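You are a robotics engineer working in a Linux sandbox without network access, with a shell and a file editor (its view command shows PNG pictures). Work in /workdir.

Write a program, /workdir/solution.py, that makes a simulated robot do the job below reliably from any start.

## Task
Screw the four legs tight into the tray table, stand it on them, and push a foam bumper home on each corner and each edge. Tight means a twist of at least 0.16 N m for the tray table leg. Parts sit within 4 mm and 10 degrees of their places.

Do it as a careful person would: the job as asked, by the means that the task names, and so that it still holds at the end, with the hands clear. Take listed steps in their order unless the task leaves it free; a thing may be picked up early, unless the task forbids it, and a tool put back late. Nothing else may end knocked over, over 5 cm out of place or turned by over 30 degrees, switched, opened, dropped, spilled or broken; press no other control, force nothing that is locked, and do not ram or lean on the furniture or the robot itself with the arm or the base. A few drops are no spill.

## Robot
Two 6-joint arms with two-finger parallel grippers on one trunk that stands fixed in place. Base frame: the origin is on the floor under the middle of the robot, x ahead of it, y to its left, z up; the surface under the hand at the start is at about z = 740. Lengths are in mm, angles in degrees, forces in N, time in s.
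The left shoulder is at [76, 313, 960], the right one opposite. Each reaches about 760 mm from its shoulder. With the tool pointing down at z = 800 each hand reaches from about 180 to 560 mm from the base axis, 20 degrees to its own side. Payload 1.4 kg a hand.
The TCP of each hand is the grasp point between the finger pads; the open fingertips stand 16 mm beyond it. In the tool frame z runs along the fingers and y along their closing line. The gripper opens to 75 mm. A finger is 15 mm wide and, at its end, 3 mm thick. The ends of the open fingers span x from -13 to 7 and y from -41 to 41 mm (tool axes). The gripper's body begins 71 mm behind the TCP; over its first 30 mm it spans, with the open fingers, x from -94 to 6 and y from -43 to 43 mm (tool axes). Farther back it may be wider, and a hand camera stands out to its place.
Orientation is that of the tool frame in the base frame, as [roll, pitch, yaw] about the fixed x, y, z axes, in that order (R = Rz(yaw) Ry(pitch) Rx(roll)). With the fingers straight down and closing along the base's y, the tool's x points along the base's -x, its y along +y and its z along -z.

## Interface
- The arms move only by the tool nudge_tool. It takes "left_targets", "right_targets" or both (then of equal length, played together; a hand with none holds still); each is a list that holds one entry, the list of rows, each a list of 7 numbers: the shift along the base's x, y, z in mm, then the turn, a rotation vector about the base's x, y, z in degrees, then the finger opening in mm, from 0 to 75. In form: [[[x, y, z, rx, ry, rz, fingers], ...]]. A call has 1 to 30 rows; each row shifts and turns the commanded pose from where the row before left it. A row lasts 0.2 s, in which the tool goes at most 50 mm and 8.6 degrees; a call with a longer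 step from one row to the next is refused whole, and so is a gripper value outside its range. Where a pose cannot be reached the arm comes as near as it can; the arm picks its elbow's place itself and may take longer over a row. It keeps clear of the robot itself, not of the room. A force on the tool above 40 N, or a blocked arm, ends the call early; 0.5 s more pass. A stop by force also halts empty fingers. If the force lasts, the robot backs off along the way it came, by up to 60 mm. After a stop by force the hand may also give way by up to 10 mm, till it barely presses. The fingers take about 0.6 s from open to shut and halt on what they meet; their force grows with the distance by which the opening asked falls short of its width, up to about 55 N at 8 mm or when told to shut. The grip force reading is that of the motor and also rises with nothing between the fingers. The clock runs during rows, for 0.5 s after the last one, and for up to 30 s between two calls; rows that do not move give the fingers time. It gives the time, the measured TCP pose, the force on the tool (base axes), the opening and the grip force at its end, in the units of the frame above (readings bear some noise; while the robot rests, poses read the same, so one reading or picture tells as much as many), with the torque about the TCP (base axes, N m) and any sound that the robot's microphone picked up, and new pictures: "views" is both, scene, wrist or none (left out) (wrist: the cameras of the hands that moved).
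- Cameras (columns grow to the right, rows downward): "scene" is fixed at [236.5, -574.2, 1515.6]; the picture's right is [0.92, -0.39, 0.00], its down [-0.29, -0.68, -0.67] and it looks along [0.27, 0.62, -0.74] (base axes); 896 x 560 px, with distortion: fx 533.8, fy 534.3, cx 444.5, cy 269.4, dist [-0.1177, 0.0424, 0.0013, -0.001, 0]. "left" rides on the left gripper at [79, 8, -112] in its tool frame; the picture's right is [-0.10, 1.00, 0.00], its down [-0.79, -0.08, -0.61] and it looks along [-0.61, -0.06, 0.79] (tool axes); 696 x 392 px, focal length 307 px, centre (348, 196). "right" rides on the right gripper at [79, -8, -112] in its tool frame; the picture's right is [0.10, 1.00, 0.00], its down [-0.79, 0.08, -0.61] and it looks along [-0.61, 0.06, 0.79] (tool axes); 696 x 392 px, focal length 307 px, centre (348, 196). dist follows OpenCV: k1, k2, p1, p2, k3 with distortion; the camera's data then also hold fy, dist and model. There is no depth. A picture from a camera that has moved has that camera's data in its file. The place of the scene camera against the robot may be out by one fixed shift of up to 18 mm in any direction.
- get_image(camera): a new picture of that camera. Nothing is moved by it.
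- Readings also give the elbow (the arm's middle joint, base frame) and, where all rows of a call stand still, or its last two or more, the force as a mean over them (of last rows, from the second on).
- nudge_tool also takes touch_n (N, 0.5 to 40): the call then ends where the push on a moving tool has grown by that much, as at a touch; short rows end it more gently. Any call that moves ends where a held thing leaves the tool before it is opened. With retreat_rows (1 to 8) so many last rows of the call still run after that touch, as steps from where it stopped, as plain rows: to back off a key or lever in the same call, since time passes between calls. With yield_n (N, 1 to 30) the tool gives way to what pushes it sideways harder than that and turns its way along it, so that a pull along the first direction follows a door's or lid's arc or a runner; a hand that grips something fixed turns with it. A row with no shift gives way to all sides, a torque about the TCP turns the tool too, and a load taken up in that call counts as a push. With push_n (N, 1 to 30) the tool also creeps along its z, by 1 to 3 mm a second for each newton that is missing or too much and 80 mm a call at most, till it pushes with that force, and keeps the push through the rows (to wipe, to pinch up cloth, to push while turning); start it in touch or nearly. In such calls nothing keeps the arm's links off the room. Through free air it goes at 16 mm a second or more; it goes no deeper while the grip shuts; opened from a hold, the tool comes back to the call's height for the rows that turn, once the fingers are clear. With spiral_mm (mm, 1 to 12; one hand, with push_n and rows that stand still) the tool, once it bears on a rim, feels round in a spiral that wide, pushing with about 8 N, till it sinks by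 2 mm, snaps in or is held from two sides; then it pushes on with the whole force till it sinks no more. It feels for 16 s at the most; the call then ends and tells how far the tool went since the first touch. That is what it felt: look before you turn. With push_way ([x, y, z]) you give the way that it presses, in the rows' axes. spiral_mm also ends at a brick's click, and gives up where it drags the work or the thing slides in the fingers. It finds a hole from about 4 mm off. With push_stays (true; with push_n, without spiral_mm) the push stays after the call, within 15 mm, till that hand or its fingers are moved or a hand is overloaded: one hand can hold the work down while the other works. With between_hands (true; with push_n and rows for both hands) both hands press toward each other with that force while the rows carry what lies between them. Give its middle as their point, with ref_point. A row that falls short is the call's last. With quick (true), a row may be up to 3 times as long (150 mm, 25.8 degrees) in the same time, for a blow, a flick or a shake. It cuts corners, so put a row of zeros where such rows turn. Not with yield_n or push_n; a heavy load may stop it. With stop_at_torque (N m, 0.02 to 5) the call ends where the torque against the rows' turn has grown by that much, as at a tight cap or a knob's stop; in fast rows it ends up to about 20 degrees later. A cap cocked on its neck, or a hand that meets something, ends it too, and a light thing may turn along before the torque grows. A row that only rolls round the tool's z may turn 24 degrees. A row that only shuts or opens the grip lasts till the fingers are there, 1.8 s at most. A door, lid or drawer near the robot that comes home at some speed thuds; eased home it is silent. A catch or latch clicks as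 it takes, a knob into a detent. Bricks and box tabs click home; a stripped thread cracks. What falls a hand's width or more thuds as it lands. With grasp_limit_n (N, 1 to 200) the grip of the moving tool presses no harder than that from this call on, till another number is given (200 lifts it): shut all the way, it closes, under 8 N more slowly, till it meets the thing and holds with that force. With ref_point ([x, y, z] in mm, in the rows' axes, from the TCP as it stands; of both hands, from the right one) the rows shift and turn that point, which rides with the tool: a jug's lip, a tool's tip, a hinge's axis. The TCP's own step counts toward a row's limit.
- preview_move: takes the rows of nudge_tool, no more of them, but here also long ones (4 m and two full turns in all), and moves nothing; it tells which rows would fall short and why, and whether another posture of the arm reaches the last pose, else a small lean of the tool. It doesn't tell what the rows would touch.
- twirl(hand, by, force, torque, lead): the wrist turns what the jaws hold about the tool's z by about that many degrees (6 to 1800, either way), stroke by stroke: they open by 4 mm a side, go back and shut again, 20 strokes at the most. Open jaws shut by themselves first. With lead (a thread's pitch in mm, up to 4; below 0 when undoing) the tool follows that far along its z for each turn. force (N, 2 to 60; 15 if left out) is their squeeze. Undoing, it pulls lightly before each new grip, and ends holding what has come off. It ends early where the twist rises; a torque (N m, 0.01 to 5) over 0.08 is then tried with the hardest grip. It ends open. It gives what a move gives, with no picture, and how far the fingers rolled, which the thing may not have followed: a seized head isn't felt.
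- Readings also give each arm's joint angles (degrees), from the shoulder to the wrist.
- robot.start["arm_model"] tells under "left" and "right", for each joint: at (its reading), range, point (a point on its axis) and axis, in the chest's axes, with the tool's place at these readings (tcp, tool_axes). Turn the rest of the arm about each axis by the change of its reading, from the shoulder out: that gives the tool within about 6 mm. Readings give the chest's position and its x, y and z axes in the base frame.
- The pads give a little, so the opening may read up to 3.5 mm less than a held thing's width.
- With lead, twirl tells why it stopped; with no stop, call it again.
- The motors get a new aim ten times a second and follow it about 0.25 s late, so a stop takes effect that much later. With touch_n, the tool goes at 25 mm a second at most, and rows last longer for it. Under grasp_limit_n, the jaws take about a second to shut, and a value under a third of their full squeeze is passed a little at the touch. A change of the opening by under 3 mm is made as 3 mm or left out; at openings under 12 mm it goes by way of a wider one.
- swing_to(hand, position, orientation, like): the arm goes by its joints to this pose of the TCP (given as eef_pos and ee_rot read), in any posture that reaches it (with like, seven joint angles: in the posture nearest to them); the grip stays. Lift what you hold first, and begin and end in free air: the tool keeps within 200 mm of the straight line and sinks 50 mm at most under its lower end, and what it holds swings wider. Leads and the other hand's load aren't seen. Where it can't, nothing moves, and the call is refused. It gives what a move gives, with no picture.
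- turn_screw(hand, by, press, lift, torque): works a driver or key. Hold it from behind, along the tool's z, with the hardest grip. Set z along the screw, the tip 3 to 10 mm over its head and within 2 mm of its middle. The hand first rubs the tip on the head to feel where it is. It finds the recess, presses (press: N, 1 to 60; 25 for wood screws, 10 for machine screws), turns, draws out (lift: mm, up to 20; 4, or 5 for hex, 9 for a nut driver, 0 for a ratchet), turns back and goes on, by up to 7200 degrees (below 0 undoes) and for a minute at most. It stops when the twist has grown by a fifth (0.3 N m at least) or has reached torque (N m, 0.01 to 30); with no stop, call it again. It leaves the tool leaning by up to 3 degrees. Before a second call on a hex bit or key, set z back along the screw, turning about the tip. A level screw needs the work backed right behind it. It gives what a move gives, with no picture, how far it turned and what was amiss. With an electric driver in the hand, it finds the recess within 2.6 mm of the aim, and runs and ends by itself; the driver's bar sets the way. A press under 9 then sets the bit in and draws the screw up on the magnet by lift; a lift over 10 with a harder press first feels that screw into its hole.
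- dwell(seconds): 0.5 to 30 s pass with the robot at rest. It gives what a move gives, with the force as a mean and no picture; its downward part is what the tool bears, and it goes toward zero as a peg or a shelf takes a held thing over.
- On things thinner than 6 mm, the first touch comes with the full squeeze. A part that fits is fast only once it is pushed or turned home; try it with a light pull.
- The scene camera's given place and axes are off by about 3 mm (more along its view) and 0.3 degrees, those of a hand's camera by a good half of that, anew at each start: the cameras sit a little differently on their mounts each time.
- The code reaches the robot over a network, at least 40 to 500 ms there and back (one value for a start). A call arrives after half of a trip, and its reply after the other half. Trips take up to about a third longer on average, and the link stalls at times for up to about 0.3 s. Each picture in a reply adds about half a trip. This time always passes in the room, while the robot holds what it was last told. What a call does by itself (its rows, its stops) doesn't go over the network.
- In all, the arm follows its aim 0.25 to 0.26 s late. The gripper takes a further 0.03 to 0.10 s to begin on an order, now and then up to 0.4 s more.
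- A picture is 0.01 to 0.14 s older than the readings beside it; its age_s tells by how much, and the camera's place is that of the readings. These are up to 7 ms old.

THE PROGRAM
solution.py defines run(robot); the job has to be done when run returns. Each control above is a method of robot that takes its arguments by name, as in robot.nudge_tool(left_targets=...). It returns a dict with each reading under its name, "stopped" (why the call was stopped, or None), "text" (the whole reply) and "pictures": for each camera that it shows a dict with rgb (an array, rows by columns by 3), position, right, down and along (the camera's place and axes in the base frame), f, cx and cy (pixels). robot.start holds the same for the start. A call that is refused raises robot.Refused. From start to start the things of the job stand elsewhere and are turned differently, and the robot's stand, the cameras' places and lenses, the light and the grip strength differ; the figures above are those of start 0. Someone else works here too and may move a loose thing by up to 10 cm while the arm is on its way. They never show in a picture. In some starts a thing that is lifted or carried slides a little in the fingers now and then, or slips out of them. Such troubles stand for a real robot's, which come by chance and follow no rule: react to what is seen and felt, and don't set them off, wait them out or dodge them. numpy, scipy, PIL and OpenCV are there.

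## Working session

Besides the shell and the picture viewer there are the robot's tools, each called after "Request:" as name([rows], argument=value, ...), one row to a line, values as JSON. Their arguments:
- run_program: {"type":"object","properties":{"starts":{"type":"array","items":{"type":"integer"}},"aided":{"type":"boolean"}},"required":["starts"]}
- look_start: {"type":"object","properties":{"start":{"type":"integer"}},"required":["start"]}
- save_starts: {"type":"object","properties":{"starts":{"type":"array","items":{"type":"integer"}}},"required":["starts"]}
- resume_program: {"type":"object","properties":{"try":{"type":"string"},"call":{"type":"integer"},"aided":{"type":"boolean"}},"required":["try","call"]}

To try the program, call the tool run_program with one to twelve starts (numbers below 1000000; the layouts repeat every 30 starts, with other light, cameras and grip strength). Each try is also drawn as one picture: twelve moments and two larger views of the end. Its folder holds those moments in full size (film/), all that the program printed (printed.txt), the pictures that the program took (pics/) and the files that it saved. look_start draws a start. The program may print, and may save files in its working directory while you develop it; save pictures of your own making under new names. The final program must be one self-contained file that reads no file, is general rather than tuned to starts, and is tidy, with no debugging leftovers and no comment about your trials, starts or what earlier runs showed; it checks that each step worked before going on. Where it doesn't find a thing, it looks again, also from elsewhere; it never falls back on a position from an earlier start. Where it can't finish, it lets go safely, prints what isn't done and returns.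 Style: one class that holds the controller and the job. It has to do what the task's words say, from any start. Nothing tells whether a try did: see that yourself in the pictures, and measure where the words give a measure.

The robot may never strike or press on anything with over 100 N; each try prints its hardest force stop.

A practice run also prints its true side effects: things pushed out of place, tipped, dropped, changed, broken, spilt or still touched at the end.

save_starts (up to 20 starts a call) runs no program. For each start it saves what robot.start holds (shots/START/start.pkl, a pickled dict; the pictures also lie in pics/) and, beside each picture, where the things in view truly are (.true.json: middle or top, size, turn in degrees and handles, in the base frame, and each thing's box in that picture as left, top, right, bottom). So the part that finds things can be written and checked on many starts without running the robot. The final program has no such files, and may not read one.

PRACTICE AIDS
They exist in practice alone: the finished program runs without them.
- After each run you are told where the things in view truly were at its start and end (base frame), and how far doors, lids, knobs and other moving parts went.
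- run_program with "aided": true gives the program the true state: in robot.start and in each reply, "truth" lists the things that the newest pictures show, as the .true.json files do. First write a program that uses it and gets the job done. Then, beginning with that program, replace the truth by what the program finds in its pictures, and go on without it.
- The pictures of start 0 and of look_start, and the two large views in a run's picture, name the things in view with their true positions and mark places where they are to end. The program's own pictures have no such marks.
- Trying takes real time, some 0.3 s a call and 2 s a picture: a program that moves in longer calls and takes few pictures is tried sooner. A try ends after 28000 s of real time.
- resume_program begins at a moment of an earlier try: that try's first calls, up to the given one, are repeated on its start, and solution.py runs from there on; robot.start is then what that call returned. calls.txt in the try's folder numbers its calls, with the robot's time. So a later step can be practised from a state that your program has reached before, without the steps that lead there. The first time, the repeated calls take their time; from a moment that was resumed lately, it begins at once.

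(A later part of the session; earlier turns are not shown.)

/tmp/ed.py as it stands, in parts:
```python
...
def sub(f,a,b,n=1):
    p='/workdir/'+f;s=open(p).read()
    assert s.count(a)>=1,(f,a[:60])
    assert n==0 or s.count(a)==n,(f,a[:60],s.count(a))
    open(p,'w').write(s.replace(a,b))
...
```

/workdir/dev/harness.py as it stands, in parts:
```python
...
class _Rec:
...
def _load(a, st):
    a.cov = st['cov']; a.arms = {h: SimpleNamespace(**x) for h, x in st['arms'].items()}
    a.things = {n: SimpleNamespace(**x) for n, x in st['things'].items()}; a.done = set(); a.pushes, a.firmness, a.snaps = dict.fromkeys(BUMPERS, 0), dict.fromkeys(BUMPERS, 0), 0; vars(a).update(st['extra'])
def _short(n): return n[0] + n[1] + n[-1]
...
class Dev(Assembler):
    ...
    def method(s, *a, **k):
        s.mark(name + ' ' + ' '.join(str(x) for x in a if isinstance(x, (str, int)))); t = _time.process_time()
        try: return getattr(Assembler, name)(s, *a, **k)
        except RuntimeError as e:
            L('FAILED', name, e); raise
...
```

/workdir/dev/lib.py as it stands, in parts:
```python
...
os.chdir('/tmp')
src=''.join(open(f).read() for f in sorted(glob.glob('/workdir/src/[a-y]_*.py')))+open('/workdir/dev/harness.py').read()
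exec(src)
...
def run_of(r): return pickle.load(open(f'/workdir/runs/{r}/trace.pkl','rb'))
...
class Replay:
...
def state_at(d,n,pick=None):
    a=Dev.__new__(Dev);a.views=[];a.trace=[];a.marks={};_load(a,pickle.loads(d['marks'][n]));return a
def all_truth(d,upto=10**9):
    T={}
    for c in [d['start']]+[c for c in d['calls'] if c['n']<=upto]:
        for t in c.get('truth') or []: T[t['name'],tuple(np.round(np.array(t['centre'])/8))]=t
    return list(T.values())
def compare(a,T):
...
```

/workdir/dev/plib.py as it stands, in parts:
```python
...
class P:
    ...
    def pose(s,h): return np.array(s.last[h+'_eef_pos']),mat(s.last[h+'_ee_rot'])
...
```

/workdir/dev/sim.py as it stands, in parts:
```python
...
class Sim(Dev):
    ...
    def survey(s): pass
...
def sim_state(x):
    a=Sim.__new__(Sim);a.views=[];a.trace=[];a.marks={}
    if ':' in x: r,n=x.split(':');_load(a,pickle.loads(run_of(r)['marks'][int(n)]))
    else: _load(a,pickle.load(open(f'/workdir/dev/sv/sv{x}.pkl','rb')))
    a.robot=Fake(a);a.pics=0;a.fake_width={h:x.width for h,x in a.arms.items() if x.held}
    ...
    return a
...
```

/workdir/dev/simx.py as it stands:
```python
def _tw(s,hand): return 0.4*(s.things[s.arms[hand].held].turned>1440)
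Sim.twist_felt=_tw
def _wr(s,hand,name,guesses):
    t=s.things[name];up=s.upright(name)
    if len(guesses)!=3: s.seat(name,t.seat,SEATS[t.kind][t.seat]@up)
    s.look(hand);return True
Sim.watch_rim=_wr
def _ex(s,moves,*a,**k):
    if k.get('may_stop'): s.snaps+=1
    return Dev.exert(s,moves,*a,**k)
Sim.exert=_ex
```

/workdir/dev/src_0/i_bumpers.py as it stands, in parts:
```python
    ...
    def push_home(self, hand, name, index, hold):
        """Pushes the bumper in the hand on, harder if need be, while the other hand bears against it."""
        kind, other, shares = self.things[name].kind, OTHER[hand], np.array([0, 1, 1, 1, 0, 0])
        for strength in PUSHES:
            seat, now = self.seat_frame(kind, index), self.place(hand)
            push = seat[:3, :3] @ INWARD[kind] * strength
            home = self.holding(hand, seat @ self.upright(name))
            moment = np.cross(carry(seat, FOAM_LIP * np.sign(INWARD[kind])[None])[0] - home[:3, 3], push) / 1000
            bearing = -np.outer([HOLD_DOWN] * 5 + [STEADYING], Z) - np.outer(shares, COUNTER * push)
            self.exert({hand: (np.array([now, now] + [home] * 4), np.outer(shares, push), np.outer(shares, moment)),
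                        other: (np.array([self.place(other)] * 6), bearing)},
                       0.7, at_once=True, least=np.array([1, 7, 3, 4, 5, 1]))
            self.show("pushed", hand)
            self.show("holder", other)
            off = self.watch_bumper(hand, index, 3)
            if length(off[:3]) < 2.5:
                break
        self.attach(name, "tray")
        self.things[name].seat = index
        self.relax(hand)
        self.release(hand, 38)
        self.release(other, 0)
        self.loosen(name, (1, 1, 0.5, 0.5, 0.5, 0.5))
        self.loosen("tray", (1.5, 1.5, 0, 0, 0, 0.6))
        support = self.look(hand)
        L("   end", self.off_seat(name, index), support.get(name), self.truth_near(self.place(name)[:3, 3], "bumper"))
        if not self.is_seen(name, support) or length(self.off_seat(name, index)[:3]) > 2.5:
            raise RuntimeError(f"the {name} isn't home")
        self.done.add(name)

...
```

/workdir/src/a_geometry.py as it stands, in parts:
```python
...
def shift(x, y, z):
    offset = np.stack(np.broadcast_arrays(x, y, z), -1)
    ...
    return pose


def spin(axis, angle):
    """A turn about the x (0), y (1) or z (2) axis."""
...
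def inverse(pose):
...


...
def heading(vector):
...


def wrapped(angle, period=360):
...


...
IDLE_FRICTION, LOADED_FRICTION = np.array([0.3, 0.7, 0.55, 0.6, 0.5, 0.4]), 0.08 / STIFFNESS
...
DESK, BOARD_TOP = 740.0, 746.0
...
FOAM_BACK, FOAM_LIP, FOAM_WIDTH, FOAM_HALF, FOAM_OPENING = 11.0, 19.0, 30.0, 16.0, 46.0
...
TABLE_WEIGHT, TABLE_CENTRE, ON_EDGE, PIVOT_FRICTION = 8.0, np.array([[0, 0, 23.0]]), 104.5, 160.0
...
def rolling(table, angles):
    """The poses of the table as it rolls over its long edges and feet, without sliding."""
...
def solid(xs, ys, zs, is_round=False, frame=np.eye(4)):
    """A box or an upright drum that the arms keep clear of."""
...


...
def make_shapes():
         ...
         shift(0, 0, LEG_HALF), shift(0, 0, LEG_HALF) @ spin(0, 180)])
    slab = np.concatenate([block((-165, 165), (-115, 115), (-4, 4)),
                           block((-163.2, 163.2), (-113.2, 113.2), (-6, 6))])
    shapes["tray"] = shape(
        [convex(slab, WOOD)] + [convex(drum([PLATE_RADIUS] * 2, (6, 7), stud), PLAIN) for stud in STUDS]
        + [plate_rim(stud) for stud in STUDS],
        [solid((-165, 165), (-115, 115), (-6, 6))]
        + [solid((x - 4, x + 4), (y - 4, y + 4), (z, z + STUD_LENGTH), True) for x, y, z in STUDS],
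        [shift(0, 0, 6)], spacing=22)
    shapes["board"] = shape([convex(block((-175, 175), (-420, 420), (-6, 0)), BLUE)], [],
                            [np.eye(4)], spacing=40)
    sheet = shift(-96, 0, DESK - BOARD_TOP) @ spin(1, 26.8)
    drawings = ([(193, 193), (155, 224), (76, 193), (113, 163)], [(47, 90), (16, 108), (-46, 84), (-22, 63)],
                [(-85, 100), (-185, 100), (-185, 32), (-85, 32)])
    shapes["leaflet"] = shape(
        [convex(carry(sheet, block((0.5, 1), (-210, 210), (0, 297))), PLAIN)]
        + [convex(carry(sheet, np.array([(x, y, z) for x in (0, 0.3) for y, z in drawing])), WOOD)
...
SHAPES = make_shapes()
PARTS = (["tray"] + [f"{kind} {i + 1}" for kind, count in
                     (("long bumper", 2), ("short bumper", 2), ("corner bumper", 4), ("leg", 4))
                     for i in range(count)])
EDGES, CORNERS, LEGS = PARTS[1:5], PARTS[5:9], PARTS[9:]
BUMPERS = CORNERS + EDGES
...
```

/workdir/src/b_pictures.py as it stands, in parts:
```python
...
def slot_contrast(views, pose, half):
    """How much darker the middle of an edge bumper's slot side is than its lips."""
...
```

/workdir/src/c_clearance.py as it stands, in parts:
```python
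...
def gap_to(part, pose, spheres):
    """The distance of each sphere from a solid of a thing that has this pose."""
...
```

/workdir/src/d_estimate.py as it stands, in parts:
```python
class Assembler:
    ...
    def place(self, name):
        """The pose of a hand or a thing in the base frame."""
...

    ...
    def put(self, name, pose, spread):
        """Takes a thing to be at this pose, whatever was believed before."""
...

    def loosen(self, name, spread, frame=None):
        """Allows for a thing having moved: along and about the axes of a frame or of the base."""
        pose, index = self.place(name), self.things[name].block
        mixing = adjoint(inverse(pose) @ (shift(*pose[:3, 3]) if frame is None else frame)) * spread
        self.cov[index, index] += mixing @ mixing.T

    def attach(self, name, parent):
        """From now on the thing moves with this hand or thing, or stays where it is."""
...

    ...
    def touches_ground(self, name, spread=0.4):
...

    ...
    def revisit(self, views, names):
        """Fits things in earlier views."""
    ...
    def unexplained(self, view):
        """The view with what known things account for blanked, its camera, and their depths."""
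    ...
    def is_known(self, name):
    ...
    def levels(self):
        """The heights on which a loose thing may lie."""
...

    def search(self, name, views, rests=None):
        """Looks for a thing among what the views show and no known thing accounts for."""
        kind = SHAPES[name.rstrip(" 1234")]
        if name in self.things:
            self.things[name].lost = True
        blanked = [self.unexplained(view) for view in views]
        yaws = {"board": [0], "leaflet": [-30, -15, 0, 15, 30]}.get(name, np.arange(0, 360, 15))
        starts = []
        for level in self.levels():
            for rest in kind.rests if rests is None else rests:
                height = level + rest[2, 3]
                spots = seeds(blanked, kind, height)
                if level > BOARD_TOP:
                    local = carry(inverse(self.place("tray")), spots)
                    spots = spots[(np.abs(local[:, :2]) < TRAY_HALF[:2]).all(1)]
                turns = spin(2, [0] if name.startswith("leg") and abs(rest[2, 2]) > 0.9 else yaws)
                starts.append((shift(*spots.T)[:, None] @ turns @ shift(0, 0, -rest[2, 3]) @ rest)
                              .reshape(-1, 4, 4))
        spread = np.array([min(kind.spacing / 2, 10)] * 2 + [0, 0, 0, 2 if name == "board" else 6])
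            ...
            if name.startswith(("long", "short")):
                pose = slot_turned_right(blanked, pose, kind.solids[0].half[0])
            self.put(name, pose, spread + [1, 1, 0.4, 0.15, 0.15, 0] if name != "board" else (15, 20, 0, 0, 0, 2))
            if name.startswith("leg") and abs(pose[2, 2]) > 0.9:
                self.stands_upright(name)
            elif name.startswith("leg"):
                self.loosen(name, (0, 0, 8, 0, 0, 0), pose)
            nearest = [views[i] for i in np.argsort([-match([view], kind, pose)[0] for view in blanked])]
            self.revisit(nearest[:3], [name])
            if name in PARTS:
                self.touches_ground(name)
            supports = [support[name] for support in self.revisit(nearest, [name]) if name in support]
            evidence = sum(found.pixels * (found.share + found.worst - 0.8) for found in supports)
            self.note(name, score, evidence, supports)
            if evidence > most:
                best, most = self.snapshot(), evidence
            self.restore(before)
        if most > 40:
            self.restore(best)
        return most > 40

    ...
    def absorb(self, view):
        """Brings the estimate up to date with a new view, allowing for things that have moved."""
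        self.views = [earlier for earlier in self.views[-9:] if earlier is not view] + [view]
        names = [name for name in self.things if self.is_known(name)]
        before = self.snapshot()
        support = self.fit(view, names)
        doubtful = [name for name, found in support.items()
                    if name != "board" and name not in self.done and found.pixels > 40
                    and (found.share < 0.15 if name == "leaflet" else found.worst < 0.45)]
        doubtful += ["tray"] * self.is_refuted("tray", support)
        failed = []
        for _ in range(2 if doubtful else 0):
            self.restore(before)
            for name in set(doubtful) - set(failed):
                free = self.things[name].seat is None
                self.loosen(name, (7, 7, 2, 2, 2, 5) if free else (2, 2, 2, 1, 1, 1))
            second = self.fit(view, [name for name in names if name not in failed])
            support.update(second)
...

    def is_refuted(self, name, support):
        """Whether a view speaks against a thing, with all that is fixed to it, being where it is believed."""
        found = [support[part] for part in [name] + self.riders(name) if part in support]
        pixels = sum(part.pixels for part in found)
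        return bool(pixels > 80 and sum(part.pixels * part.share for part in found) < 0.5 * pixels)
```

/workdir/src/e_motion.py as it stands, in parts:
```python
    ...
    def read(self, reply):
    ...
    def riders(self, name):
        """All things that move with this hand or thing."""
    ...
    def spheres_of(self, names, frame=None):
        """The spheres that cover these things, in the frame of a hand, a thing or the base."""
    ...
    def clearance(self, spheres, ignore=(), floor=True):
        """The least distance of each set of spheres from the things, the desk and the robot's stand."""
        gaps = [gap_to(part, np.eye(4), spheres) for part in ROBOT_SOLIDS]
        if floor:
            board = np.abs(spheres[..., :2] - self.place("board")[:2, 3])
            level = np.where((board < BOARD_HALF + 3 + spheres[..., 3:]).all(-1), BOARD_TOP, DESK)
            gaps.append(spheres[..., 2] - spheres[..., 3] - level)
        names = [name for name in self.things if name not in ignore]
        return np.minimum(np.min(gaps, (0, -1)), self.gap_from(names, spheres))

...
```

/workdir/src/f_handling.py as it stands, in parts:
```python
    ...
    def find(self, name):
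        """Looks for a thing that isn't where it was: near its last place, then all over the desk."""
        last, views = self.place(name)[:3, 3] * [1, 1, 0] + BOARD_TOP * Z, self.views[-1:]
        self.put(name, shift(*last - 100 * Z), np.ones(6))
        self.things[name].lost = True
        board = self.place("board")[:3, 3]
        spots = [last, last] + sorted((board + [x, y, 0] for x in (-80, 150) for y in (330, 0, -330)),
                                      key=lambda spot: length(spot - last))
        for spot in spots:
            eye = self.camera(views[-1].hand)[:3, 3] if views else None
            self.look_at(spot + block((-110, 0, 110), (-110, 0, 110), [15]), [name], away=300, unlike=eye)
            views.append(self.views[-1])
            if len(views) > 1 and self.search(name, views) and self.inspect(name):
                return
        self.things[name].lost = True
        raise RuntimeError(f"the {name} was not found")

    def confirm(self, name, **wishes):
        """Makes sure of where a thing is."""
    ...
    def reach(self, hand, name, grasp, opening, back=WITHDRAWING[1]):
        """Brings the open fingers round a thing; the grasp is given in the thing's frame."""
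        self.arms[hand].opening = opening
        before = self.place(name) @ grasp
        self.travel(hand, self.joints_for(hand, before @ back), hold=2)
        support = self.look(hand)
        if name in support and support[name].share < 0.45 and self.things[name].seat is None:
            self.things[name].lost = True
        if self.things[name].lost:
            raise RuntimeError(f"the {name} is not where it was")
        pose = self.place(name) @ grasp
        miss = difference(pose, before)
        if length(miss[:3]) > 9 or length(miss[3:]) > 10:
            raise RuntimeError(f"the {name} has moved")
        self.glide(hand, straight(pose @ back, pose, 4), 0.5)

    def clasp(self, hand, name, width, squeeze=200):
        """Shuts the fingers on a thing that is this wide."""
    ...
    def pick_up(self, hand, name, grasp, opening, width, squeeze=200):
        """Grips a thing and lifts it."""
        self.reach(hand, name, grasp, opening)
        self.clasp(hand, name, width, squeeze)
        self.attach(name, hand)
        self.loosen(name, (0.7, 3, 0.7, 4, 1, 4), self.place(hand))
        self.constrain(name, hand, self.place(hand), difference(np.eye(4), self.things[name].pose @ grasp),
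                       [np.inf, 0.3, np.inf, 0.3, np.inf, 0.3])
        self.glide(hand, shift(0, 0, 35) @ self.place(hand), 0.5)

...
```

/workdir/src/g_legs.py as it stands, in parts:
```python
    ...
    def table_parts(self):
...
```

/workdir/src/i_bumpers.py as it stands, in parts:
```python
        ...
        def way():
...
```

```bash
cd /workdir; cat src/i_bumpers.py
```

```text
    # ----------------------------------------------------------------------------------- bumpers

    def upright(self, name):
        """The half turn, if one is needed, that gives a bumper's frame an upward z axis."""
        return np.eye(4) if self.place(name)[2, 2] > 0 else FLIPPED[self.things[name].kind]

    def seat_frame(self, kind, index):
        return self.place("tray") @ SEATS[kind][index]

    def wrist_load(self, hand, poses, forces):
        """The readings at these poses, and the commands that exert these forces there."""
        joints = self.joints_for(hand, poses)
        frames = chain(hand, joints)
        return joints, joints + torques(frames, frames[..., 6, :3, 3], forces) / STIFFNESS

    def seat_costs(self, hand, kind, index, ignore):
        """For each grasp on a bumper, how awkward it is to bring it onto the rim at this place."""
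        entries = ENTRIES[kind]
        ways = self.seat_frame(kind, index) @ entries.poses[:, [0, 1, -2, -1]] @ entries.grasp[:, None]
        ways = np.concatenate([ways, ways[:, -1:] @ WITHDRAWING[1]], 1)
        return self.feasible(hand, ways, entries.cost, 34, ignore, 0.3, 200)

    def pick_costs(self, hand, name, costs=0):
        """Adds to the cost of each grasp that of picking the bumper up with it."""
        grasps = self.place(name) @ self.upright(name) @ ENTRIES[self.things[name].kind].grasp
        return self.feasible(hand, grasps[:, None] @ WITHDRAWING, costs, FOAM_OPENING, [name], 1.5, 200)

    def plan_hold(self, hand, name, way, push, watched):
        """Where the other hand best presses on the table against a push at the end of a way, or None."""
        other, table, count = OTHER[hand], self.place("tray"), 4000
        spots = carry(table, self.random.uniform((-120, -75, -6), (120, 75, -6), (count, 3)))
        yaw, lean, side, roll = self.random.uniform((-10, -25, -35, -110), (10, 50, 35, 110), (count, 4)).T
        poses = (shift(*spots.T) @ pointing_down(heading(spots - BASE[other]) + yaw, lean, side)
                 @ spin(2, roll) @ shift(-2, 0, -16))
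        if self.arms[other].held:
            poses[0], spots[0] = self.place(other), carry(self.place(other), np.array([[2, 0, 16]]))[0]
        force, borne = -HOLD_DOWN * Z - COUNTER * push * [1, 1, 0], TABLE_WEIGHT + HOLD_DOWN - push[2]
        spots, pushed = spots - table[:3, 3], way[-1, :3, 3] - table[:3, 3]
        centre = (HOLD_DOWN * spots - push[2] * pushed + (1 - COUNTER) * push * (TABLE_HEIGHT - BOARD_TOP)) / borne
        room = (STUDS[0, :2] - np.abs(centre @ table[:3, :2])).min(1)
        turning = (np.cross(pushed - centre, push) + np.cross(spots - centre, force))[:, 2]
        joints, commands = self.wrist_load(other, poses, force)
        costs = ((turning / borne / 25) ** 2 + 20 / np.maximum(room, 1)
                 + (length((commands - joints)[:, 3:]) / 14) ** 2)
        costs -= 3 * self.in_sight(other, poses @ self.arms[other].lens, watched, 0).mean(1)
        costs[(room < 5) | (slack(commands) < 0) | (poses[:, 2, 2] > -0.7)] = np.inf
        costs[0] -= 2.5 * bool(self.arms[other].held)
        costs = self.feasible(other, poses[:, None] @ WITHDRAWING, costs, 0, ["tray", name], enough=300)
        best = np.argsort(costs)[:min(300, np.isfinite(costs).sum())]
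        if not len(best):
            return None
        own = self.spheres_at(hand, self.joints_for(hand, way), 34).reshape(-1, 4)
        gaps = between(self.spheres_at(other, joints[best], 0), own)
        seated, pushing = self.wrist_load(hand, way[-1], push)
        for share in (0.5, 1, 1.2):
            gaps = np.minimum(gaps, between(
                self.spheres_at(other, joints[best] + share * (commands - joints)[best], 0),
                self.spheres_at(hand, seated + share * (pushing - seated), 34)))
        costs = np.where(gaps > 30, costs[best] + 80 / np.maximum(gaps, 1), np.inf)
        return inverse(table) @ poses[best[np.argmin(costs)]] if np.isfinite(costs.min()) else None

    def plan_fitting(self, names, index):
        """The bumper, hand, entry and hold on the table with which this place is best filled, or None."""
        kind, options = self.things[names[0]].kind, []
        for hand in HANDS:
            at_seat = self.seat_costs(hand, kind, index, names)
            for name in names if np.isfinite(at_seat.min()) else ():
                costs = self.pick_costs(hand, name, at_seat)
                options += [(costs[i], name, hand, i) for i in np.argsort(costs)[:3] if np.isfinite(costs[i])]
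        for cost, name, hand, i in sorted(options)[:5]:
            entry = SimpleNamespace(**{key: values[i] for key, values in vars(ENTRIES[kind]).items()})
            way = self.seat_frame(kind, index) @ entry.poses[[0, 1, -1]] @ entry.grasp
            push = self.plan_push(name, index, entry.poses[-1], hands=[hand], earlier=way)
            if push:
                return SimpleNamespace(name=name, index=index, hand=hand, entry=entry, hold=push.hold, cost=cost)
        return None

    def plan_push(self, name, index, lying, endwise=False, hands=HANDS, earlier=np.zeros((0, 4, 4))):
        """The hand, its pose on a bumper that lies like this from its place, and the hold; or None."""
        kind, options = self.things[name].kind, []
        seat, line = self.seat_frame(kind, index), push_line(kind, lying, endwise)
        touches, overhangs, costs = TOUCHES[kind]
        touches, slants = line.face @ touches, np.tan(np.maximum(overhangs - 12, 0) * RAD)
        pushes = line.share * PUSHES[1] * ((seat @ line.goal)[:3, :3] @ line.inward - np.outer(slants, Z))
        ways = seat @ np.array([lying @ shift(*up * Z - 8 * line.inward) for up in (35, 0)] + [line.goal]) @ touches[:, None]
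        for hand in hands:
            joints, commands = self.wrist_load(hand, ways[:, -1], pushes)
            totals = costs + (length(commands - joints) / 25) ** 2 + np.maximum(-slack(commands), 0) / 2
            totals = self.feasible(hand, ways, np.where(slack(commands) > -8, totals, np.inf),
                                   PUSH_OPENING[kind], [name]) + 2 * bool(self.arms[hand].held)
            options += [(totals[i], hand, i) for i in np.argsort(totals)[:4] if np.isfinite(totals[i])]
        samples = SHAPES[kind].samples[::20, 0]
        on_rim = samples[np.argsort(-carry(lying, samples) @ INWARD[kind] - 0.3 * length(samples))[:12]]
        for cost, hand, i in sorted(options):
            hold = self.plan_hold(hand, name, np.concatenate([earlier, ways[i]]), pushes[i], carry(seat @ lying, on_rim))
            if hold is not None:
                return SimpleNamespace(hand=hand, touch=touches[i], slant=slants[i], hold=hold, cost=cost, line=line)
        return None

    def places_on_top(self, name):
        """Poses in which a bumper could lie upright on the standing table."""
        table, kind = self.place("tray") @ spin(0, 180), SHAPES[self.things[name].kind]
        x, y, yaw = self.random.uniform((-130, -80, 0), (130, 80, 360), (3000, 3)).T
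        poses = shift(x, y, TRAY_HALF[2] + FOAM_HALF) @ spin(2, yaw)
        spheres = placed_spheres(poses, kind.spheres)
        poses = table @ poses[(np.abs(spheres[..., :2]) < TRAY_HALF[:2] - FOAM_LIP - 22).all((1, 2))][:300]
        others = [other for other in BUMPERS if other != name and self.things[other].seat is None]
        return poses if not len(poses) else poses[self.gap_from(others, placed_spheres(poses, kind.spheres)) > 25]

    def plan_passing(self, name, index):
        """How to lay a bumper on the table top so that it can be taken to this place from there, or None."""
        kind, poses, upright = self.things[name].kind, self.places_on_top(name), self.upright(name)
        grasps, wishes = ENTRIES[kind].grasp, np.full(len(poses), np.inf)
        for hand in HANDS if len(poses) else ():
            at_seat = self.seat_costs(hand, kind, index, [name])
            best = np.argsort(at_seat)[:min(12, np.isfinite(at_seat).sum())]
            if len(best):
                picks = (poses[:, None] @ grasps[best]).reshape(-1, 1, 4, 4) @ WITHDRAWING
                totals = self.rate(hand, picks)[1].reshape(len(poses), -1) + at_seat[best]
                wishes = np.minimum(wishes, np.sort(totals)[:, :3].mean(1))
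        fine = np.isfinite(wishes)
        return self.plan_move(name, HANDS, upright @ grasps, ENTRIES[kind].cost, FOAM_OPENING,
                              poses[fine] @ upright, 2 * wishes[fine])

    def hold_table(self, hand, pose):
        """Presses the shut fingers on the table top."""
        if self.arms[hand].held:
            if length(difference(self.place("tray") @ pose, self.place(hand))) < 4:
                return
            self.release(hand, 0)
        self.arms[hand].opening = 0.0
        poses = self.place("tray") @ pose @ shift(0, 0, np.array([-40, -25, -12, -4, 0, 0]))
        self.travel(hand, self.joints_for(hand, poses[0]), hold=0)
        self.exert({hand: (poses[1:], np.outer([0, 0, 0, 0, -STEADYING], Z))}, 0.5, least=np.array([1, 1, 1, 1, 2]))
        self.arms[hand].held = "tray"
        self.loosen("tray", (1, 1, 0, 0, 0, 0.4))

    def lying(self, name, index):
        """A bumper's upright pose in the frame of one of its places."""
        return inverse(self.seat_frame(self.things[name].kind, index)) @ self.place(name) @ self.upright(name)

    def watch_bumper(self, hand, index):
        """Looks at the bumper in the hand from both hands; tells how it lies from its place."""
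        name = self.arms[hand].held
        self.loosen(name, (1, 0.5, 1, 1, 1.5, 1), self.place(hand))
        self.loosen("tray", (1, 1, 0, 0, 0, 0.4))
        for view in self.pictures(hand, OTHER[hand]):
            self.absorb(view)
        if self.arms[hand].width < 3:
            raise RuntimeError(f"the {name} slipped out of the fingers")
        L("   off", difference(self.lying(name, index), np.eye(4)), self.true_lying(name, index), self.arms[hand].width)
        return self.lying(name, index)

    def fit_bumper(self, plan):
        """Picks a bumper up and works its slot onto the rim, far enough for it to stay there."""
        name, index, hand, entry = plan.name, plan.index, plan.hand, plan.entry
        kind, upright, inward = self.things[name].kind, self.upright(name), unit(entry.forces[3] * [1, 1, 0])

        def way():
            return self.holding(hand, self.seat_frame(kind, index) @ entry.poses @ upright)

        def hover():
            """Close to the rim, foam that the fingers have squashed springs back and can be gripped hard."""
            toward = self.seat_frame(kind, index)[:3, :3] @ INWARD[kind] - 0.4 * Z
            for share in (1, 1.4, 1.8):
                dip = share * (self.arms[hand].width < 26) * (3 if name in CORNERS else 11)
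                self.glide(hand, shift(*np.outer(toward, [0, dip, dip, 0])) @ way()[1], 0.35, least=2.5)
                if self.arms[hand].width > 26:
                    self.grip(hand, 0, grasp_limit_n=45)
                    return self.watch_bumper(hand, index)
                self.watch_bumper(hand, index)

        def enter(steps, effort):
            """Goes through these steps of the entry; tells by how much the slot falls short."""
            seat, tools = self.seat_frame(kind, index), way()[steps]
            forces = effort * entry.forces[steps] @ seat[:3, :3].T
            levers = carry(seat @ entry.poses[steps], entry.lip[None])[:, 0] - tools[:, :3, 3]
            self.exert({hand: (tools, forces, np.cross(levers, forces) / 1000)}, 0.25, 2, least=4)
            self.show("entered", hand)
            miss = carry(np.array([entry.poses[-1], self.watch_bumper(hand, index)]), entry.lip[None])[:, 0]
            L("   miss", miss[1] - miss[0])
            return (miss[0] - miss[1]) @ inward if abs(miss[0, 2] - miss[1, 2]) < 9 else np.inf

        self.pick_up(hand, name, upright @ entry.grasp, FOAM_OPENING, FOAM_WIDTH, 12)
        self.travel(hand, self.joints_for(hand, way()[0]))
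        self.hold_table(OTHER[hand], plan.hold)
        self.watch_bumper(hand, index)
        for _ in range(3):
            hover()
            self.mark("entry")
            short = enter(slice(1, None), 1)
            if 5 < short < 13:
                short = enter([5 if name in CORNERS else 6], 1.8)
            if short < 10:
                self.lay_on_rim(name, index, self.lying(name, index))
                self.relax(hand)
                return self.release(hand, 36)
            self.glide(hand, shift(*-22 * self.seat_frame(kind, index)[:3, :3] @ inward) @ self.place(hand))
        raise RuntimeError(f"the {name} didn't go onto the rim")

    def lay_on_rim(self, name, index, lying):
        """Takes a bumper to lie level on the rim, shifted and turned like this from its place."""
        self.seat(name, index, SEATS[self.things[name].kind][index] @ shift(*lying[:2, 3], 0)
                  @ spin(2, heading(lying[:3, 0])) @ self.upright(name), (3, 3, 0.3, 0.7, 0.7, 3 if name in CORNERS else 1.5))

    def watch_rim(self, hand, name, guesses):
        """Looks at a bumper on the rim, trying several guesses of how it lies; tells whether one held."""
        index, view, before, results = self.things[name].seat, self.pictures(hand)[0], self.snapshot(), []
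        for lying in guesses:
            self.restore(before)
            self.lay_on_rim(name, index, lying)
            support = self.absorb(view)
            found = support.get(name, SimpleNamespace(share=0, worst=0))
            results.append((found.share + found.worst, self.is_seen(name, support), self.snapshot()))
            if found.share > 0.88 and found.worst > 0.7:
                break
        _, is_seen, best = max(results, key=lambda result: result[0])
        self.restore(best)
        L("   rim", [round(float(r[0]), 1) for r in results], difference(self.lying(name, index), np.eye(4)), self.true_lying(name, index))
        return is_seen

    def push_home(self, name):
        """Pushes on a bumper that is on the rim, while the other hand bears against it, till it snaps home.

        The push first goes the way that the bumper has still to slide, then straight onto the rim.
        """
        thing, upright, endwise = self.things[name], self.upright(name), self.pushes[name] % 2 == 1
        kind, index = thing.kind, thing.seat
        plan = self.plan_push(name, index, self.lying(name, index), endwise)
        if plan is None:
            raise RuntimeError(f"the {name} can't be pushed from anywhere")
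        hand, other, line = plan.hand, OTHER[plan.hand], plan.line

        def behind(back, up=0):
            return self.place(name) @ upright @ shift(*up * Z - back * line.inward) @ plan.touch

        if self.arms[hand].held:
            self.release(hand, 0)
        self.arms[hand].opening = PUSH_OPENING[kind]
        self.travel(hand, self.joints_for(hand, behind(8, 35)), hold=2)
        self.hold_table(other, plan.hold)
        if not self.watch_rim(hand, name, [self.lying(name, index) @ spin(2, turn) for turn in (0, -6, 6)]):
            self.find_on_rim(hand, name)
            self.travel(hand, self.joints_for(hand, behind(8, 35)))
        self.glide(hand, behind(8))
        self.settle(hand, behind(8), (4, 4, 2.5, 3, 3, 3), 1)
        seat, lying, snaps = self.seat_frame(kind, index), self.lying(name, index), self.snaps
        sliding = push_line(kind, lying, endwise).sliding if name in CORNERS else line.sliding
        ways = np.array([sliding] * 4 + [line.goal[:3, :3] @ line.inward] * 4) @ seat[:3, :3].T - plan.slant * Z
        shares = line.share * np.array([0, 0.15, 0.8, 0.8, 1, 1, 0, 0])[:, None]
        pushes = PUSHES[min(self.firmness[name], len(PUSHES) - 1)] * shares * ways
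        bearing = -COUNTER * pushes * [1, 1, 0] - (STEADYING + shares * (HOLD_DOWN - STEADYING)) * Z
        self.pushes[name] += 1
        self.exert({hand: (np.array([behind(2), behind(0)] + [seat @ line.goal @ plan.touch] * 6), pushes),
                    other: (np.array([self.place(other)] * 8), bearing)},
                   0.7, at_once=True, may_stop=True, least=np.array([1, 2, 7, 2, 3, 2, 5, 1]))
        self.show(f"pushed {pushes[[2, 4]].ravel()}", hand)
        felt = (inverse(seat) @ self.place(hand) @ inverse(plan.touch))[:3, 3]
        self.loosen("tray", (3, 3, 0, 0, 0, 1.2))
        self.glide(hand, shift(*25 * Z - 10 * ways[-1] * [1, 1, 0]) @ self.place(hand), 0.7, 2)
        if self.snaps > snaps:
            self.seat(name, index, SEATS[kind][index] @ shift(*INWARD[kind]) @ upright, np.full(6, 0.25))
            self.done.add(name)
            self.look(hand)
            self.firmness.update({like: min(self.firmness[name], 2) for like in BUMPERS
                                  if self.things[like].kind == kind})
        else:
            guesses = sorted([*bumper_stops(kind), lying, line.goal],
                             key=lambda stop: length((stop[:3, 3] - felt) * (INWARD[kind] > 0)))
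            if not self.watch_rim(hand, name, guesses):
                self.find_on_rim(hand, name)
            self.firmness[name] += self.is_home(name)
            if self.firmness[name] > len(PUSHES):
                self.done.add(name)
        if name in self.done:
            self.release(other, 0)

    def find_on_rim(self, hand, name):
        """Takes a better look at a bumper that should be on the rim."""
        kind, index = self.things[name].kind, self.things[name].seat
        lying = self.lying(name, index)
        self.look_at(carry(self.place(name), SHAPES[kind].probes[:14]), [name, "tray"], [hand], facing=Z)
        if not self.watch_rim(hand, name, [lying, *bumper_stops(kind)]):
            self.put(name, self.place(name), np.ones(6))
            self.things[name].lost = True
            raise RuntimeError(f"the {name} has come off the rim")

    def is_home(self, name):
        """Whether both ends of each of a bumper's slots lie down on the rim."""
        kind, lying = self.things[name].kind, self.lying(name, self.things[name].seat)
        ends = block((-1, 1), [0], [0]) * SHAPES[kind].solids[0].half[0]
        return ((carry(lying, ends) - ends)[:, INWARD[kind] > 0]).min() > -2.2

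    def next_bumper_step(self):
        """Fits the next bumper, corners first and far places first, or lays it where it can be taken from."""
        if self.things["tray"].lost:
            self.confirm("tray")
        for name in BUMPERS:
            if self.things[name].seat is not None and name not in self.done:
                return self.push_home(name)
        for kind in SEATS:
            names = [name for name in BUMPERS if self.things[name].kind == kind]
            loose = [name for name in names if self.things[name].seat is None]
            free = set(range(len(names))) - {self.things[name].seat for name in names}
            places = sorted(free, key=lambda index: -self.seat_frame(kind, index)[0, 3])
            for index in places:
                plan = self.plan_fitting(loose, index)
                if plan:
                    return self.fit_bumper(plan)
            for index in places:
                for name in loose:
                    plan = self.plan_passing(name, index)
                    if plan:
                        self.pick_up(plan.hand, name, plan.grasp, FOAM_OPENING, FOAM_WIDTH, 10)
                        return self.set_down(plan.hand, plan.target, FOAM_OPENING)
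        raise RuntimeError("no bumper can be brought to its place")
```

```bash
cd /workdir; cp -r src dev/src_2; cat dev/ed.py; cat > /tmp/e1.py <<'EOF'
exec(open('/workdir/dev/ed.py').read())
D='src/d_estimate.py'
sub('src/a_geometry.py','''        [shift(0, 0, 6)], spacing=22)''','''        [shift(0, 0, 6), *rolling(shift(0, 0, BOARD_TOP), [ON_EDGE, 180, -ON_EDGE])], spacing=22)
    for rest in shapes["tray"].rests[1:]:
        rest[:3, 3] = (rest[2, 3] - BOARD_TOP) * Z''')
method(D,'is_refuted','''    def is_refuted(self, name, support):
        """Whether a view speaks against a thing, with the bumpers on it, being where it is believed."""
        found = [support[part] for part in [name] + self.riders(name)
                 if part in support and (part == name or part in BUMPERS)]
        pixels = sum(part.pixels for part in found)
        least, share = (250, 0.4) if name == "tray" else (80, 0.5)
        return bool(pixels > least and sum(part.pixels * part.share for part in found) < share * pixels)
''')
sub(D,'''    def search(self, name, views, rests=None):
        """Looks for a thing among what the views show and no known thing accounts for."""
        kind = SHAPES[name.rstrip(" 1234")]
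        if name in self.things:
            self.things[name].lost = True
        blanked = [self.unexplained(view) for view in views]
        yaws = {"board": [0], "leaflet": [-30, -15, 0, 15, 30]}.get(name, np.arange(0, 360, 15))
        starts = []
        for level in self.levels():
            for rest in kind.rests if rests is None else rests:
''','''    def search(self, name, views):
        """Looks for a thing among what the views show and no known thing accounts for."""
        kind, parts = SHAPES[name.rstrip(" 1234")], [name] + self.riders(name)
        if name in self.things:
            self.things[name].lost = True
        blanked = [self.unexplained(view) for view in views]
        yaws = {"board": [0], "leaflet": [-30, -15, 0, 15, 30]}.get(name, np.arange(0, 360, 15))
        if len(parts) > 1:
            yaws = heading(self.place(name)[:3, 0]) + np.arange(-60, 61, 15)
        starts = []
        for level in self.levels():
            for rest in kind.rests[:1] if name == "tray" and len(parts) < 5 else kind.rests:
''')
sub(D,'''            self.revisit(nearest[:3], [name])
            if name in PARTS:
                self.touches_ground(name)
            supports = [support[name] for support in self.revisit(nearest, [name]) if name in support]
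''','''            self.revisit(nearest[:3], parts)
            if name in PARTS:
                self.touches_ground(name)
            supports = [found for support in self.revisit(nearest, parts) for found in support.values()]
''')
sub(D,'''    def loosen(self, name, spread, frame=None):''','''    def lose(self, name):
        """Gives up the place of a thing; under the desk, its stand-in is in nobody's way."""
        spot = self.place(name)[:2, 3] if name in self.things else self.place("board")[:2, 3]
        self.put(name, shift(*spot, DESK - 150), np.ones(6))
        self.things[name].lost = True
        self.done.discard(name)

    def loosen(self, name, spread, frame=None):''')
E='src/e_motion.py'
sub(E,'''        names = [name for name in self.things if name not in ignore]
        return np.minimum(''','''        if self.things["tray"].lost:
            top = self.spheres_of(self.table_parts())[:, 2].max() + 15
            gaps.append(gap_to(solid((-280, 280), (-280, 280), (0, top), True),
                               shift(*self.place("tray")[:2, 3], 0), spheres))
        names = [name for name in self.things if name not in ignore]
        return np.minimum(''')
sub(E,'''            self.search(name, views)
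        self.revisit(views, list(self.things))''','''            if not self.search(name, views):
                self.lose(name)
        self.revisit(views, [name for name in self.things if self.is_known(name)])''')
F='src/f_handling.py'
sub(F,'''        self.put(name, shift(*last - 100 * Z), np.ones(6))
        self.things[name].lost = True
''','''        if name != "tray":
            self.lose(name)
        self.things[name].lost = True
''')
sub(F,'''        if self.things[name].lost:
            raise RuntimeError(f"the {name} is not where it was")''','''        if not self.is_known(name) or not self.is_known("tray"):
            raise RuntimeError(f"the {name} or the tray is not where it was")''')
sub(F,'''        if self.arms[hand].width < 3:
            raise RuntimeError(f"the {name} slipped out of the fingers")
''','''        if self.arms[hand].width < 3:
            raise RuntimeError(f"the {name} slipped out of the fingers")
        if not self.is_known("tray"):
            raise RuntimeError("the tray is not where it was")
''')
sub(F,'''        self.clasp(hand, name, width, squeeze)
        self.attach(name, hand)
''','''        self.clasp(hand, name, width, squeeze)
        self.things[name].origin = self.place(name)
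        self.attach(name, hand)
''')
sub('src/i_bumpers.py','''        self.loosen("tray", (1, 1, 0, 0, 0, 0.4))
        for view in''','''        self.loosen("tray", (1.5, 1.5, 0, 0, 0, 0.6))
        for view in''')
sub('src/i_bumpers.py','''        if self.things["tray"].lost:
            self.confirm("tray")
''','')
sub('dev/harness.py','''    a.things = {n: SimpleNamespace(**x)''','''    for x in a.arms.values():
        if not hasattr(x, 'rows'): vars(x).update(rows=0, lessons=0, bias=np.zeros(6), friction=IDLE_FRICTION.copy())
    a.things = {n: SimpleNamespace(**x)''')
EOF
python3 /tmp/e1.py; cat > /tmp/t.py <<'EOF'
exec(open('/workdir/dev/sim.py').read().split("if __name__")[0])
print([r[:3,3] for r in SHAPES['tray'].rests])
for i in range(10):
    d=run_of(f'052_start{i}');a=state_at(d,12);print(i,compare(a,all_truth(d)))
for i in range(30):
    a=sim_state(str(i));b=a.place('board');t=a.place('tray')
    print(i,'board',b[:2,3].round(),'tray rel',(t[:2,3]-b[:2,3]).round(),round(wrapped(heading(t[:3,0])-90,180)),'legs',' '.join(f"{a.place(n)[0,3]:.0f},{a.place(n)[1,3]:.0f}/{np.degrees(np.arccos(a.place(n)[2,2])):.0f}" for n in LEGS if n in a.things))
EOF
python3 /tmp/t.py
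```

```text
import sys
def sub(f,a,b,n=1):
    p='/workdir/'+f;s=open(p).read()
    assert s.count(a)>=1,(f,a[:60])
    assert n==0 or s.count(a)==n,(f,a[:60],s.count(a))
    open(p,'w').write(s.replace(a,b))
def method(f,name,text):
    """replaces a method (or a function, if name starts with a dot) by text"""
    import re
    p='/workdir/'+f;s=open(p).read();ind='' if name[0]=='.' else '    ';name=name.lstrip('.')
    m=re.search(r'^'+ind+r'def '+name+r'\(.*?\n(?=\n+'+(r'\S' if not ind else r' {0,4}\S')+r'|\Z)',s if s.endswith('\n') else s+'\n',re.S|re.M);assert m,name
    open(p,'w').write(s[:m.start()]+(text.strip('\n')+'\n' if text.strip() else '')+s[m.end()+(0 if text.strip() else 1):])
[array([0., 0., 6.]), array([  0. ,   0. , 112.8]), array([  0.,   0., 137.]), array([  0. ,   0. , 112.8])]
0 le1:-1,-0,-0/0 le2:-2,-1,-0/-1 le3:-1,-0,-0/-1 le4:0,0,-0/-1 board [-0.  1.]
1 le1:-1,-0,-0/-1 le2:-2,-0,0/-0 le3:-0,1,-0/-1 le4:-1,0,-1/-0 board [ 7. -4.]
2 sh2:[1. 3. 1.] slot [ 0.  -1.  -0.1] co3:[ 1. -1.  2.] le1:-1,-2,-1/-1 le2:1,-1,-0/-1 le3:-1,0,0/-1 le4:0,-2,1/-1 board [-3.  1.]
3 le1:-1,0,-0/-1 le2:-1,-0,-0/-1 le3:-0,-1,0/1 le4:-1,0,1/-1 board [1. 0.]
4 le1:-0,-1,0/-0 le2:0,-1,-0/-0 le3:-1,0,-0/0 le4:-1,-0,-0/0 board [-3.  2.]
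5 le1:-1,-1,0/1 le2:-1,-0,-1/-0 le3:-0,-0,0/-1 le4:0,-1,-0/0 board [ 4. -2.]
6 le1:-1,-1,-0/0 le2:-1,1,-1/-0 le3:-1,-0,-1/-0 le4:-0,-2,-1/-0 board [ 4. -3.]
7 sh2:[0. 4. 1.] slot [-0. -1. -0.] le1:-1,-1,-0/0 le2:-1,-1,1/-1 le3:-0,-0,-0/-0 le4:-2,-1,1/-1 board [-6.  5.]
8 le1:-1,-1,0/-0 le2:1,1,0/-0 le3:0,0,-0/-1 le4:-0,0,-0/-0 board [5. 1.]
9 sh2:[-0.  4.  0.] slot [ 0. -1. -0.] le1:-1,-1,-0/-0 le2:-1,-0,-0/0 le3:-0,0,0/-1 le4:-1,0,-1/-1 board [-2. -2.]
0 board [462.  68.] tray rel [1. 0.] 0 legs 554,469/92 573,359/91 756,426/91 555,276/91
1 board [464.   4.] tray rel [-6. 11.] 85 legs 602,331/90 641,392/91 541,177/91 597,244/90Traceback (most recent call last):
  File "/tmp/t.py", line 6, in <module>
    a=sim_state(str(i));b=a.place('board');t=a.place('tray')
  File "<string>", line 32, in sim_state
FileNotFoundError: [Errno 2] No such file or directory: '/workdir/dev/sv/sv2.pkl'
```

```bash
cd /workdir; ls dev/sv; ls runs | sed 's/_start.*//' | uniq -c | awk '$1>1'; ls runs | grep -E '^0(0[0-9]|1[0-2])' | tr '\n' ' '; cat > /tmp/t.py <<'EOF'
exec(open('/workdir/dev/sim.py').read().split("if __name__")[0])
g=globals()
_st=slot_turned_right
def slot_turned_right(views,pose,half):
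    middle = shift(0, (FOAM_LIP - FOAM_BACK) / 2, 0)
    poses = pose @ middle @ spin(0, [0, 180, 90, 270]) @ inverse(middle)
    print('   ',pose[:2,3].round(),[(p[:3,1].round().astype(int).tolist(),round(float(slot_contrast(views,p,half)),2)) for p in poses])
    return _st(views,pose,half)
for i in (2,7,9,0):
    _REC=_Rec(Replay(f'052_start{i}'));a=Dev(_REC);print(i);a.survey()
EOF
timeout 550 python3 /tmp/t.py
```

```text
sv0.pkl
sv1.pkl
sv12.pkl
sv14.pkl
sv16.pkl
sv17.pkl
sv19.pkl
sv22.pkl
sv25.pkl
sv5.pkl
sv8.pkl
sv9.pkl
      2 005
      2 006
     12 007
     10 052
002_start1 004_start0 005_start16 005_start22 006_start16 006_start22 007_start0 007_start1 007_start12 007_start14 007_start16 007_start17 007_start19 007_start22 007_start25 007_start5 007_start8 007_start9 008_start22 009_start22 010_start22 011_start22 012_start22 2
    [ 361. -319.] [([0, 0, -1], 0.25), ([0, 0, 1], -0.06), ([0, -1, 0], 0.08), ([0, 1, 0], 0.73)]
    [ 362. -322.] [([0, 1, 0], -0.05), ([0, -1, 0], 0.13), ([0, 0, 1], -0.07), ([0, 0, -1], 0.25)]
    [ 361. -258.] [([0, 0, 1], -0.09), ([0, 0, -1], 0.25), ([0, 1, 0], 0.54), ([0, -1, 0], 0.13)]
    [ 361. -320.] [([0, 0, -1], 0.25), ([0, 0, 1], -0.06), ([0, 1, 0], 0.25), ([0, -1, 0], 0.11)]
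    [ 361. -316.] [([0, -1, 0], 0.11), ([0, 1, 0], 0.25), ([0, 0, 1], -0.07), ([0, 0, -1], 0.25)]
    [ 362. -323.] [([0, 1, 0], 0.25), ([0, -1, 0], 0.13), ([0, 0, 1], -0.06), ([0, 0, -1], 0.25)]
    [ 440. -383.] [([0, 0, -1], 0.25), ([0, 0, 1], -0.07), ([0, 1, 0], 0.09), ([0, -1, 0], 0.25)]
    [ 442. -388.] [([0, 1, 0], 0.48), ([0, -1, 0], 0.25), ([0, 0, 1], -0.1), ([0, 0, -1], 0.25)]
    [ 441. -382.] [([0, 0, 1], -0.1), ([0, 0, -1], 0.25), ([0, 1, 0], -0.3), ([0, -1, 0], 0.25)]
    [ 282. -390.] [([0, 1, 0], 0.25), ([0, -1, 0], 0.25), ([0, 0, 1], -0.11), ([0, 0, -1], 0.25)]
    [ 283. -385.] [([0, 0, -1], 0.25), ([0, 0, 1], -0.1), ([0, -1, 0], 0.25), ([0, 1, 0], 0.25)]
    [ 282. -381.] [([0, -1, 0], 0.25), ([0, 1, 0], 0.25), ([0, 0, 1], -0.06), ([0, 0, -1], 0.25)]
7
    [ 404. -311.] [([0, -1, 0], 0.25), ([0, 1, 0], 0.21), ([0, 0, 1], -0.06), ([0, 0, -1], 0.25)]
    [ 404. -320.] [([0, 1, 0], 0.4), ([0, -1, 0], 0.25), ([0, 0, 1], -0.08), ([0, 0, -1], 0.25)]
    [ 405. -315.] [([0, 0, 1], -0.07), ([0, 0, -1], 0.25), ([0, 1, 0], 0.4), ([0, -1, 0], 0.08)]
    [ 404. -260.] [([0, 1, 0], 0.89), ([0, -1, 0], 0.19), ([0, 0, 1], -0.16), ([0, 0, -1], 0.25)]
    [ 404. -250.] [([0, -1, 0], 0.15), ([0, 1, 0], 0.84), ([0, 0, 1], -0.08), ([0, 0, -1], 0.25)]
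    [ 405. -256.] [([0, 0, 1], -0.08), ([0, 0, -1], 0.25), ([0, -1, 0], 0.14), ([0, 1, 0], 0.83)]
    [ 484. -384.] [([0, 1, 0], 0.25), ([0, -1, 0], 0.25), ([0, 0, 1], -0.08), ([0, 0, -1], 0.25)]
    [ 484. -378.] [([0, 0, -1], 0.25), ([0, 0, 1], -0.07), ([0, 1, 0], 0.25), ([0, -1, 0], 0.25)]
    [ 483. -379.] [([0, 0, 1], -0.07), ([0, 0, -1], 0.25), ([0, 1, 0], 0.25), ([0, -1, 0], 0.25)]
    [ 325. -386.] [([0, 1, 0], 0.25), ([0, -1, 0], 0.25), ([0, 0, 1], -0.24), ([0, 0, -1], 0.25)]
    [ 324. -380.] [([0, 0, 1], -0.08), ([0, 0, -1], 0.25), ([0, 1, 0], -0.17), ([0, -1, 0], 0.25)]
    [ 324. -378.] [([0, 0, -1], 0.25), ([0, 0, 1], -0.07), ([0, 1, 0], -0.05), ([0, -1, 0], 0.25)]
9
    [ 456. -323.] [([0, 0, 1], -0.08), ([0, 0, -1], 0.25), ([0, -1, 0], 0.19), ([0, 1, 0], 0.17)]
    [ 457. -330.] [([0, 1, 0], 0.24), ([0, -1, 0], 0.1), ([0, 0, 1], -0.18), ([0, 0, -1], 0.25)]
    [ 456. -319.] [([0, -1, 0], 0.18), ([0, 1, 0], 0.18), ([0, 0, 1], -0.07), ([0, 0, -1], 0.25)]
    [ 457. -257.] [([0, -1, 0], 0.11), ([0, 1, 0], 0.7), ([0, 0, 1], -0.06), ([0, 0, -1], 0.25)]
    [ 456. -267.] [([0, 1, 0], 0.87), ([0, -1, 0], 0.15), ([0, 0, 1], -0.08), ([0, 0, -1], 0.25)]
    [ 457. -263.] [([0, 0, 1], -0.08), ([0, 0, -1], 0.25), ([0, -1, 0], 0.16), ([0, 1, 0], 0.77)]
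    [ 376. -393.] [([0, 1, 0], 0.38), ([0, -1, 0], 0.25), ([0, 0, 1], -0.15), ([0, 0, -1], 0.25)]
    [ 535. -387.] [([0, 0, 1], -0.1), ([0, 0, -1], 0.25), ([0, 1, 0], -0.15), ([0, -1, 0], 0.25)]
    [ 376. -388.] [([0, 0, 1], -0.13), ([0, 0, -1], 0.25), ([0, 1, 0], 0.25), ([0, -1, 0], 0.25)]
    [ 537. -392.] [([0, 1, 0], -0.46), ([0, -1, 0], 0.25), ([0, 0, 1], -0.12), ([0, 0, -1], 0.25)]
    [ 535. -388.] [([0, 0, 1], -0.1), ([0, 0, -1], 0.25), ([0, 1, 0], -0.07), ([0, -1, 0], 0.25)]
    [ 538. -387.] [([0, 0, -1], 0.25), ([0, 0, 1], -0.08), ([0, 1, 0], -0.34), ([0, -1, 0], 0.25)]
0
    [ 460. -155.] [([0, -1, 0], 0.13), ([0, 1, 0], 0.98), ([0, 0, 1], -0.1), ([0, 0, -1], 0.25)]
    [ 460. -164.] [([0, 1, 0], 0.58), ([0, -1, 0], 0.23), ([0, 0, 1], -0.08), ([0, 0, -1], 0.25)]
    [ 460. -159.] [([0, 0, 1], -0.08), ([0, 0, -1], 0.25), ([0, 1, 0], 0.67), ([0, -1, 0], 0.23)]
    [ 461. -226.] [([0, 1, 0], 0.83), ([0, -1, 0], 0.19), ([0, 0, 1], -0.11), ([0, 0, -1], 0.25)]
    [ 460. -223.] [([0, 0, 1], -0.1), ([0, 0, -1], 0.25), ([0, -1, 0], 0.2), ([0, 1, 0], 0.78)]
    [ 460. -217.] [([0, -1, 0], 0.15), ([0, 1, 0], 0.93), ([0, 0, 1], -0.09), ([0, 0, -1], 0.25)]
    [ 380. -287.] [([0, 1, 0], 0.43), ([0, -1, 0], 0.12), ([0, 0, 1], -0.08), ([0, 0, -1], 0.25)]
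    [ 380. -278.] [([0, -1, 0], 0.11), ([0, 1, 0], 0.77), ([0, 0, 1], -0.08), ([0, 0, -1], 0.25)]
    [ 379. -285.] [([0, 0, 1], -0.11), ([0, 0, -1], 0.25), ([0, -1, 0], -0.02), ([0, 1, 0], 0.16)]
    [ 539. -290.] [([0, 1, 0], 0.25), ([0, -1, 0], 0.06), ([0, 0, 1], -0.12), ([0, 0, -1], 0.25)]
    [ 538. -283.] [([0, 0, -1], 0.25), ([0, 0, 1], -0.08), ([0, -1, 0], 0.12), ([0, 1, 0], 0.25)]
    [ 538. -279.] [([0, -1, 0], 0.14), ([0, 1, 0], 0.25), ([0, 0, 1], -0.09), ([0, 0, -1], 0.25)]
```

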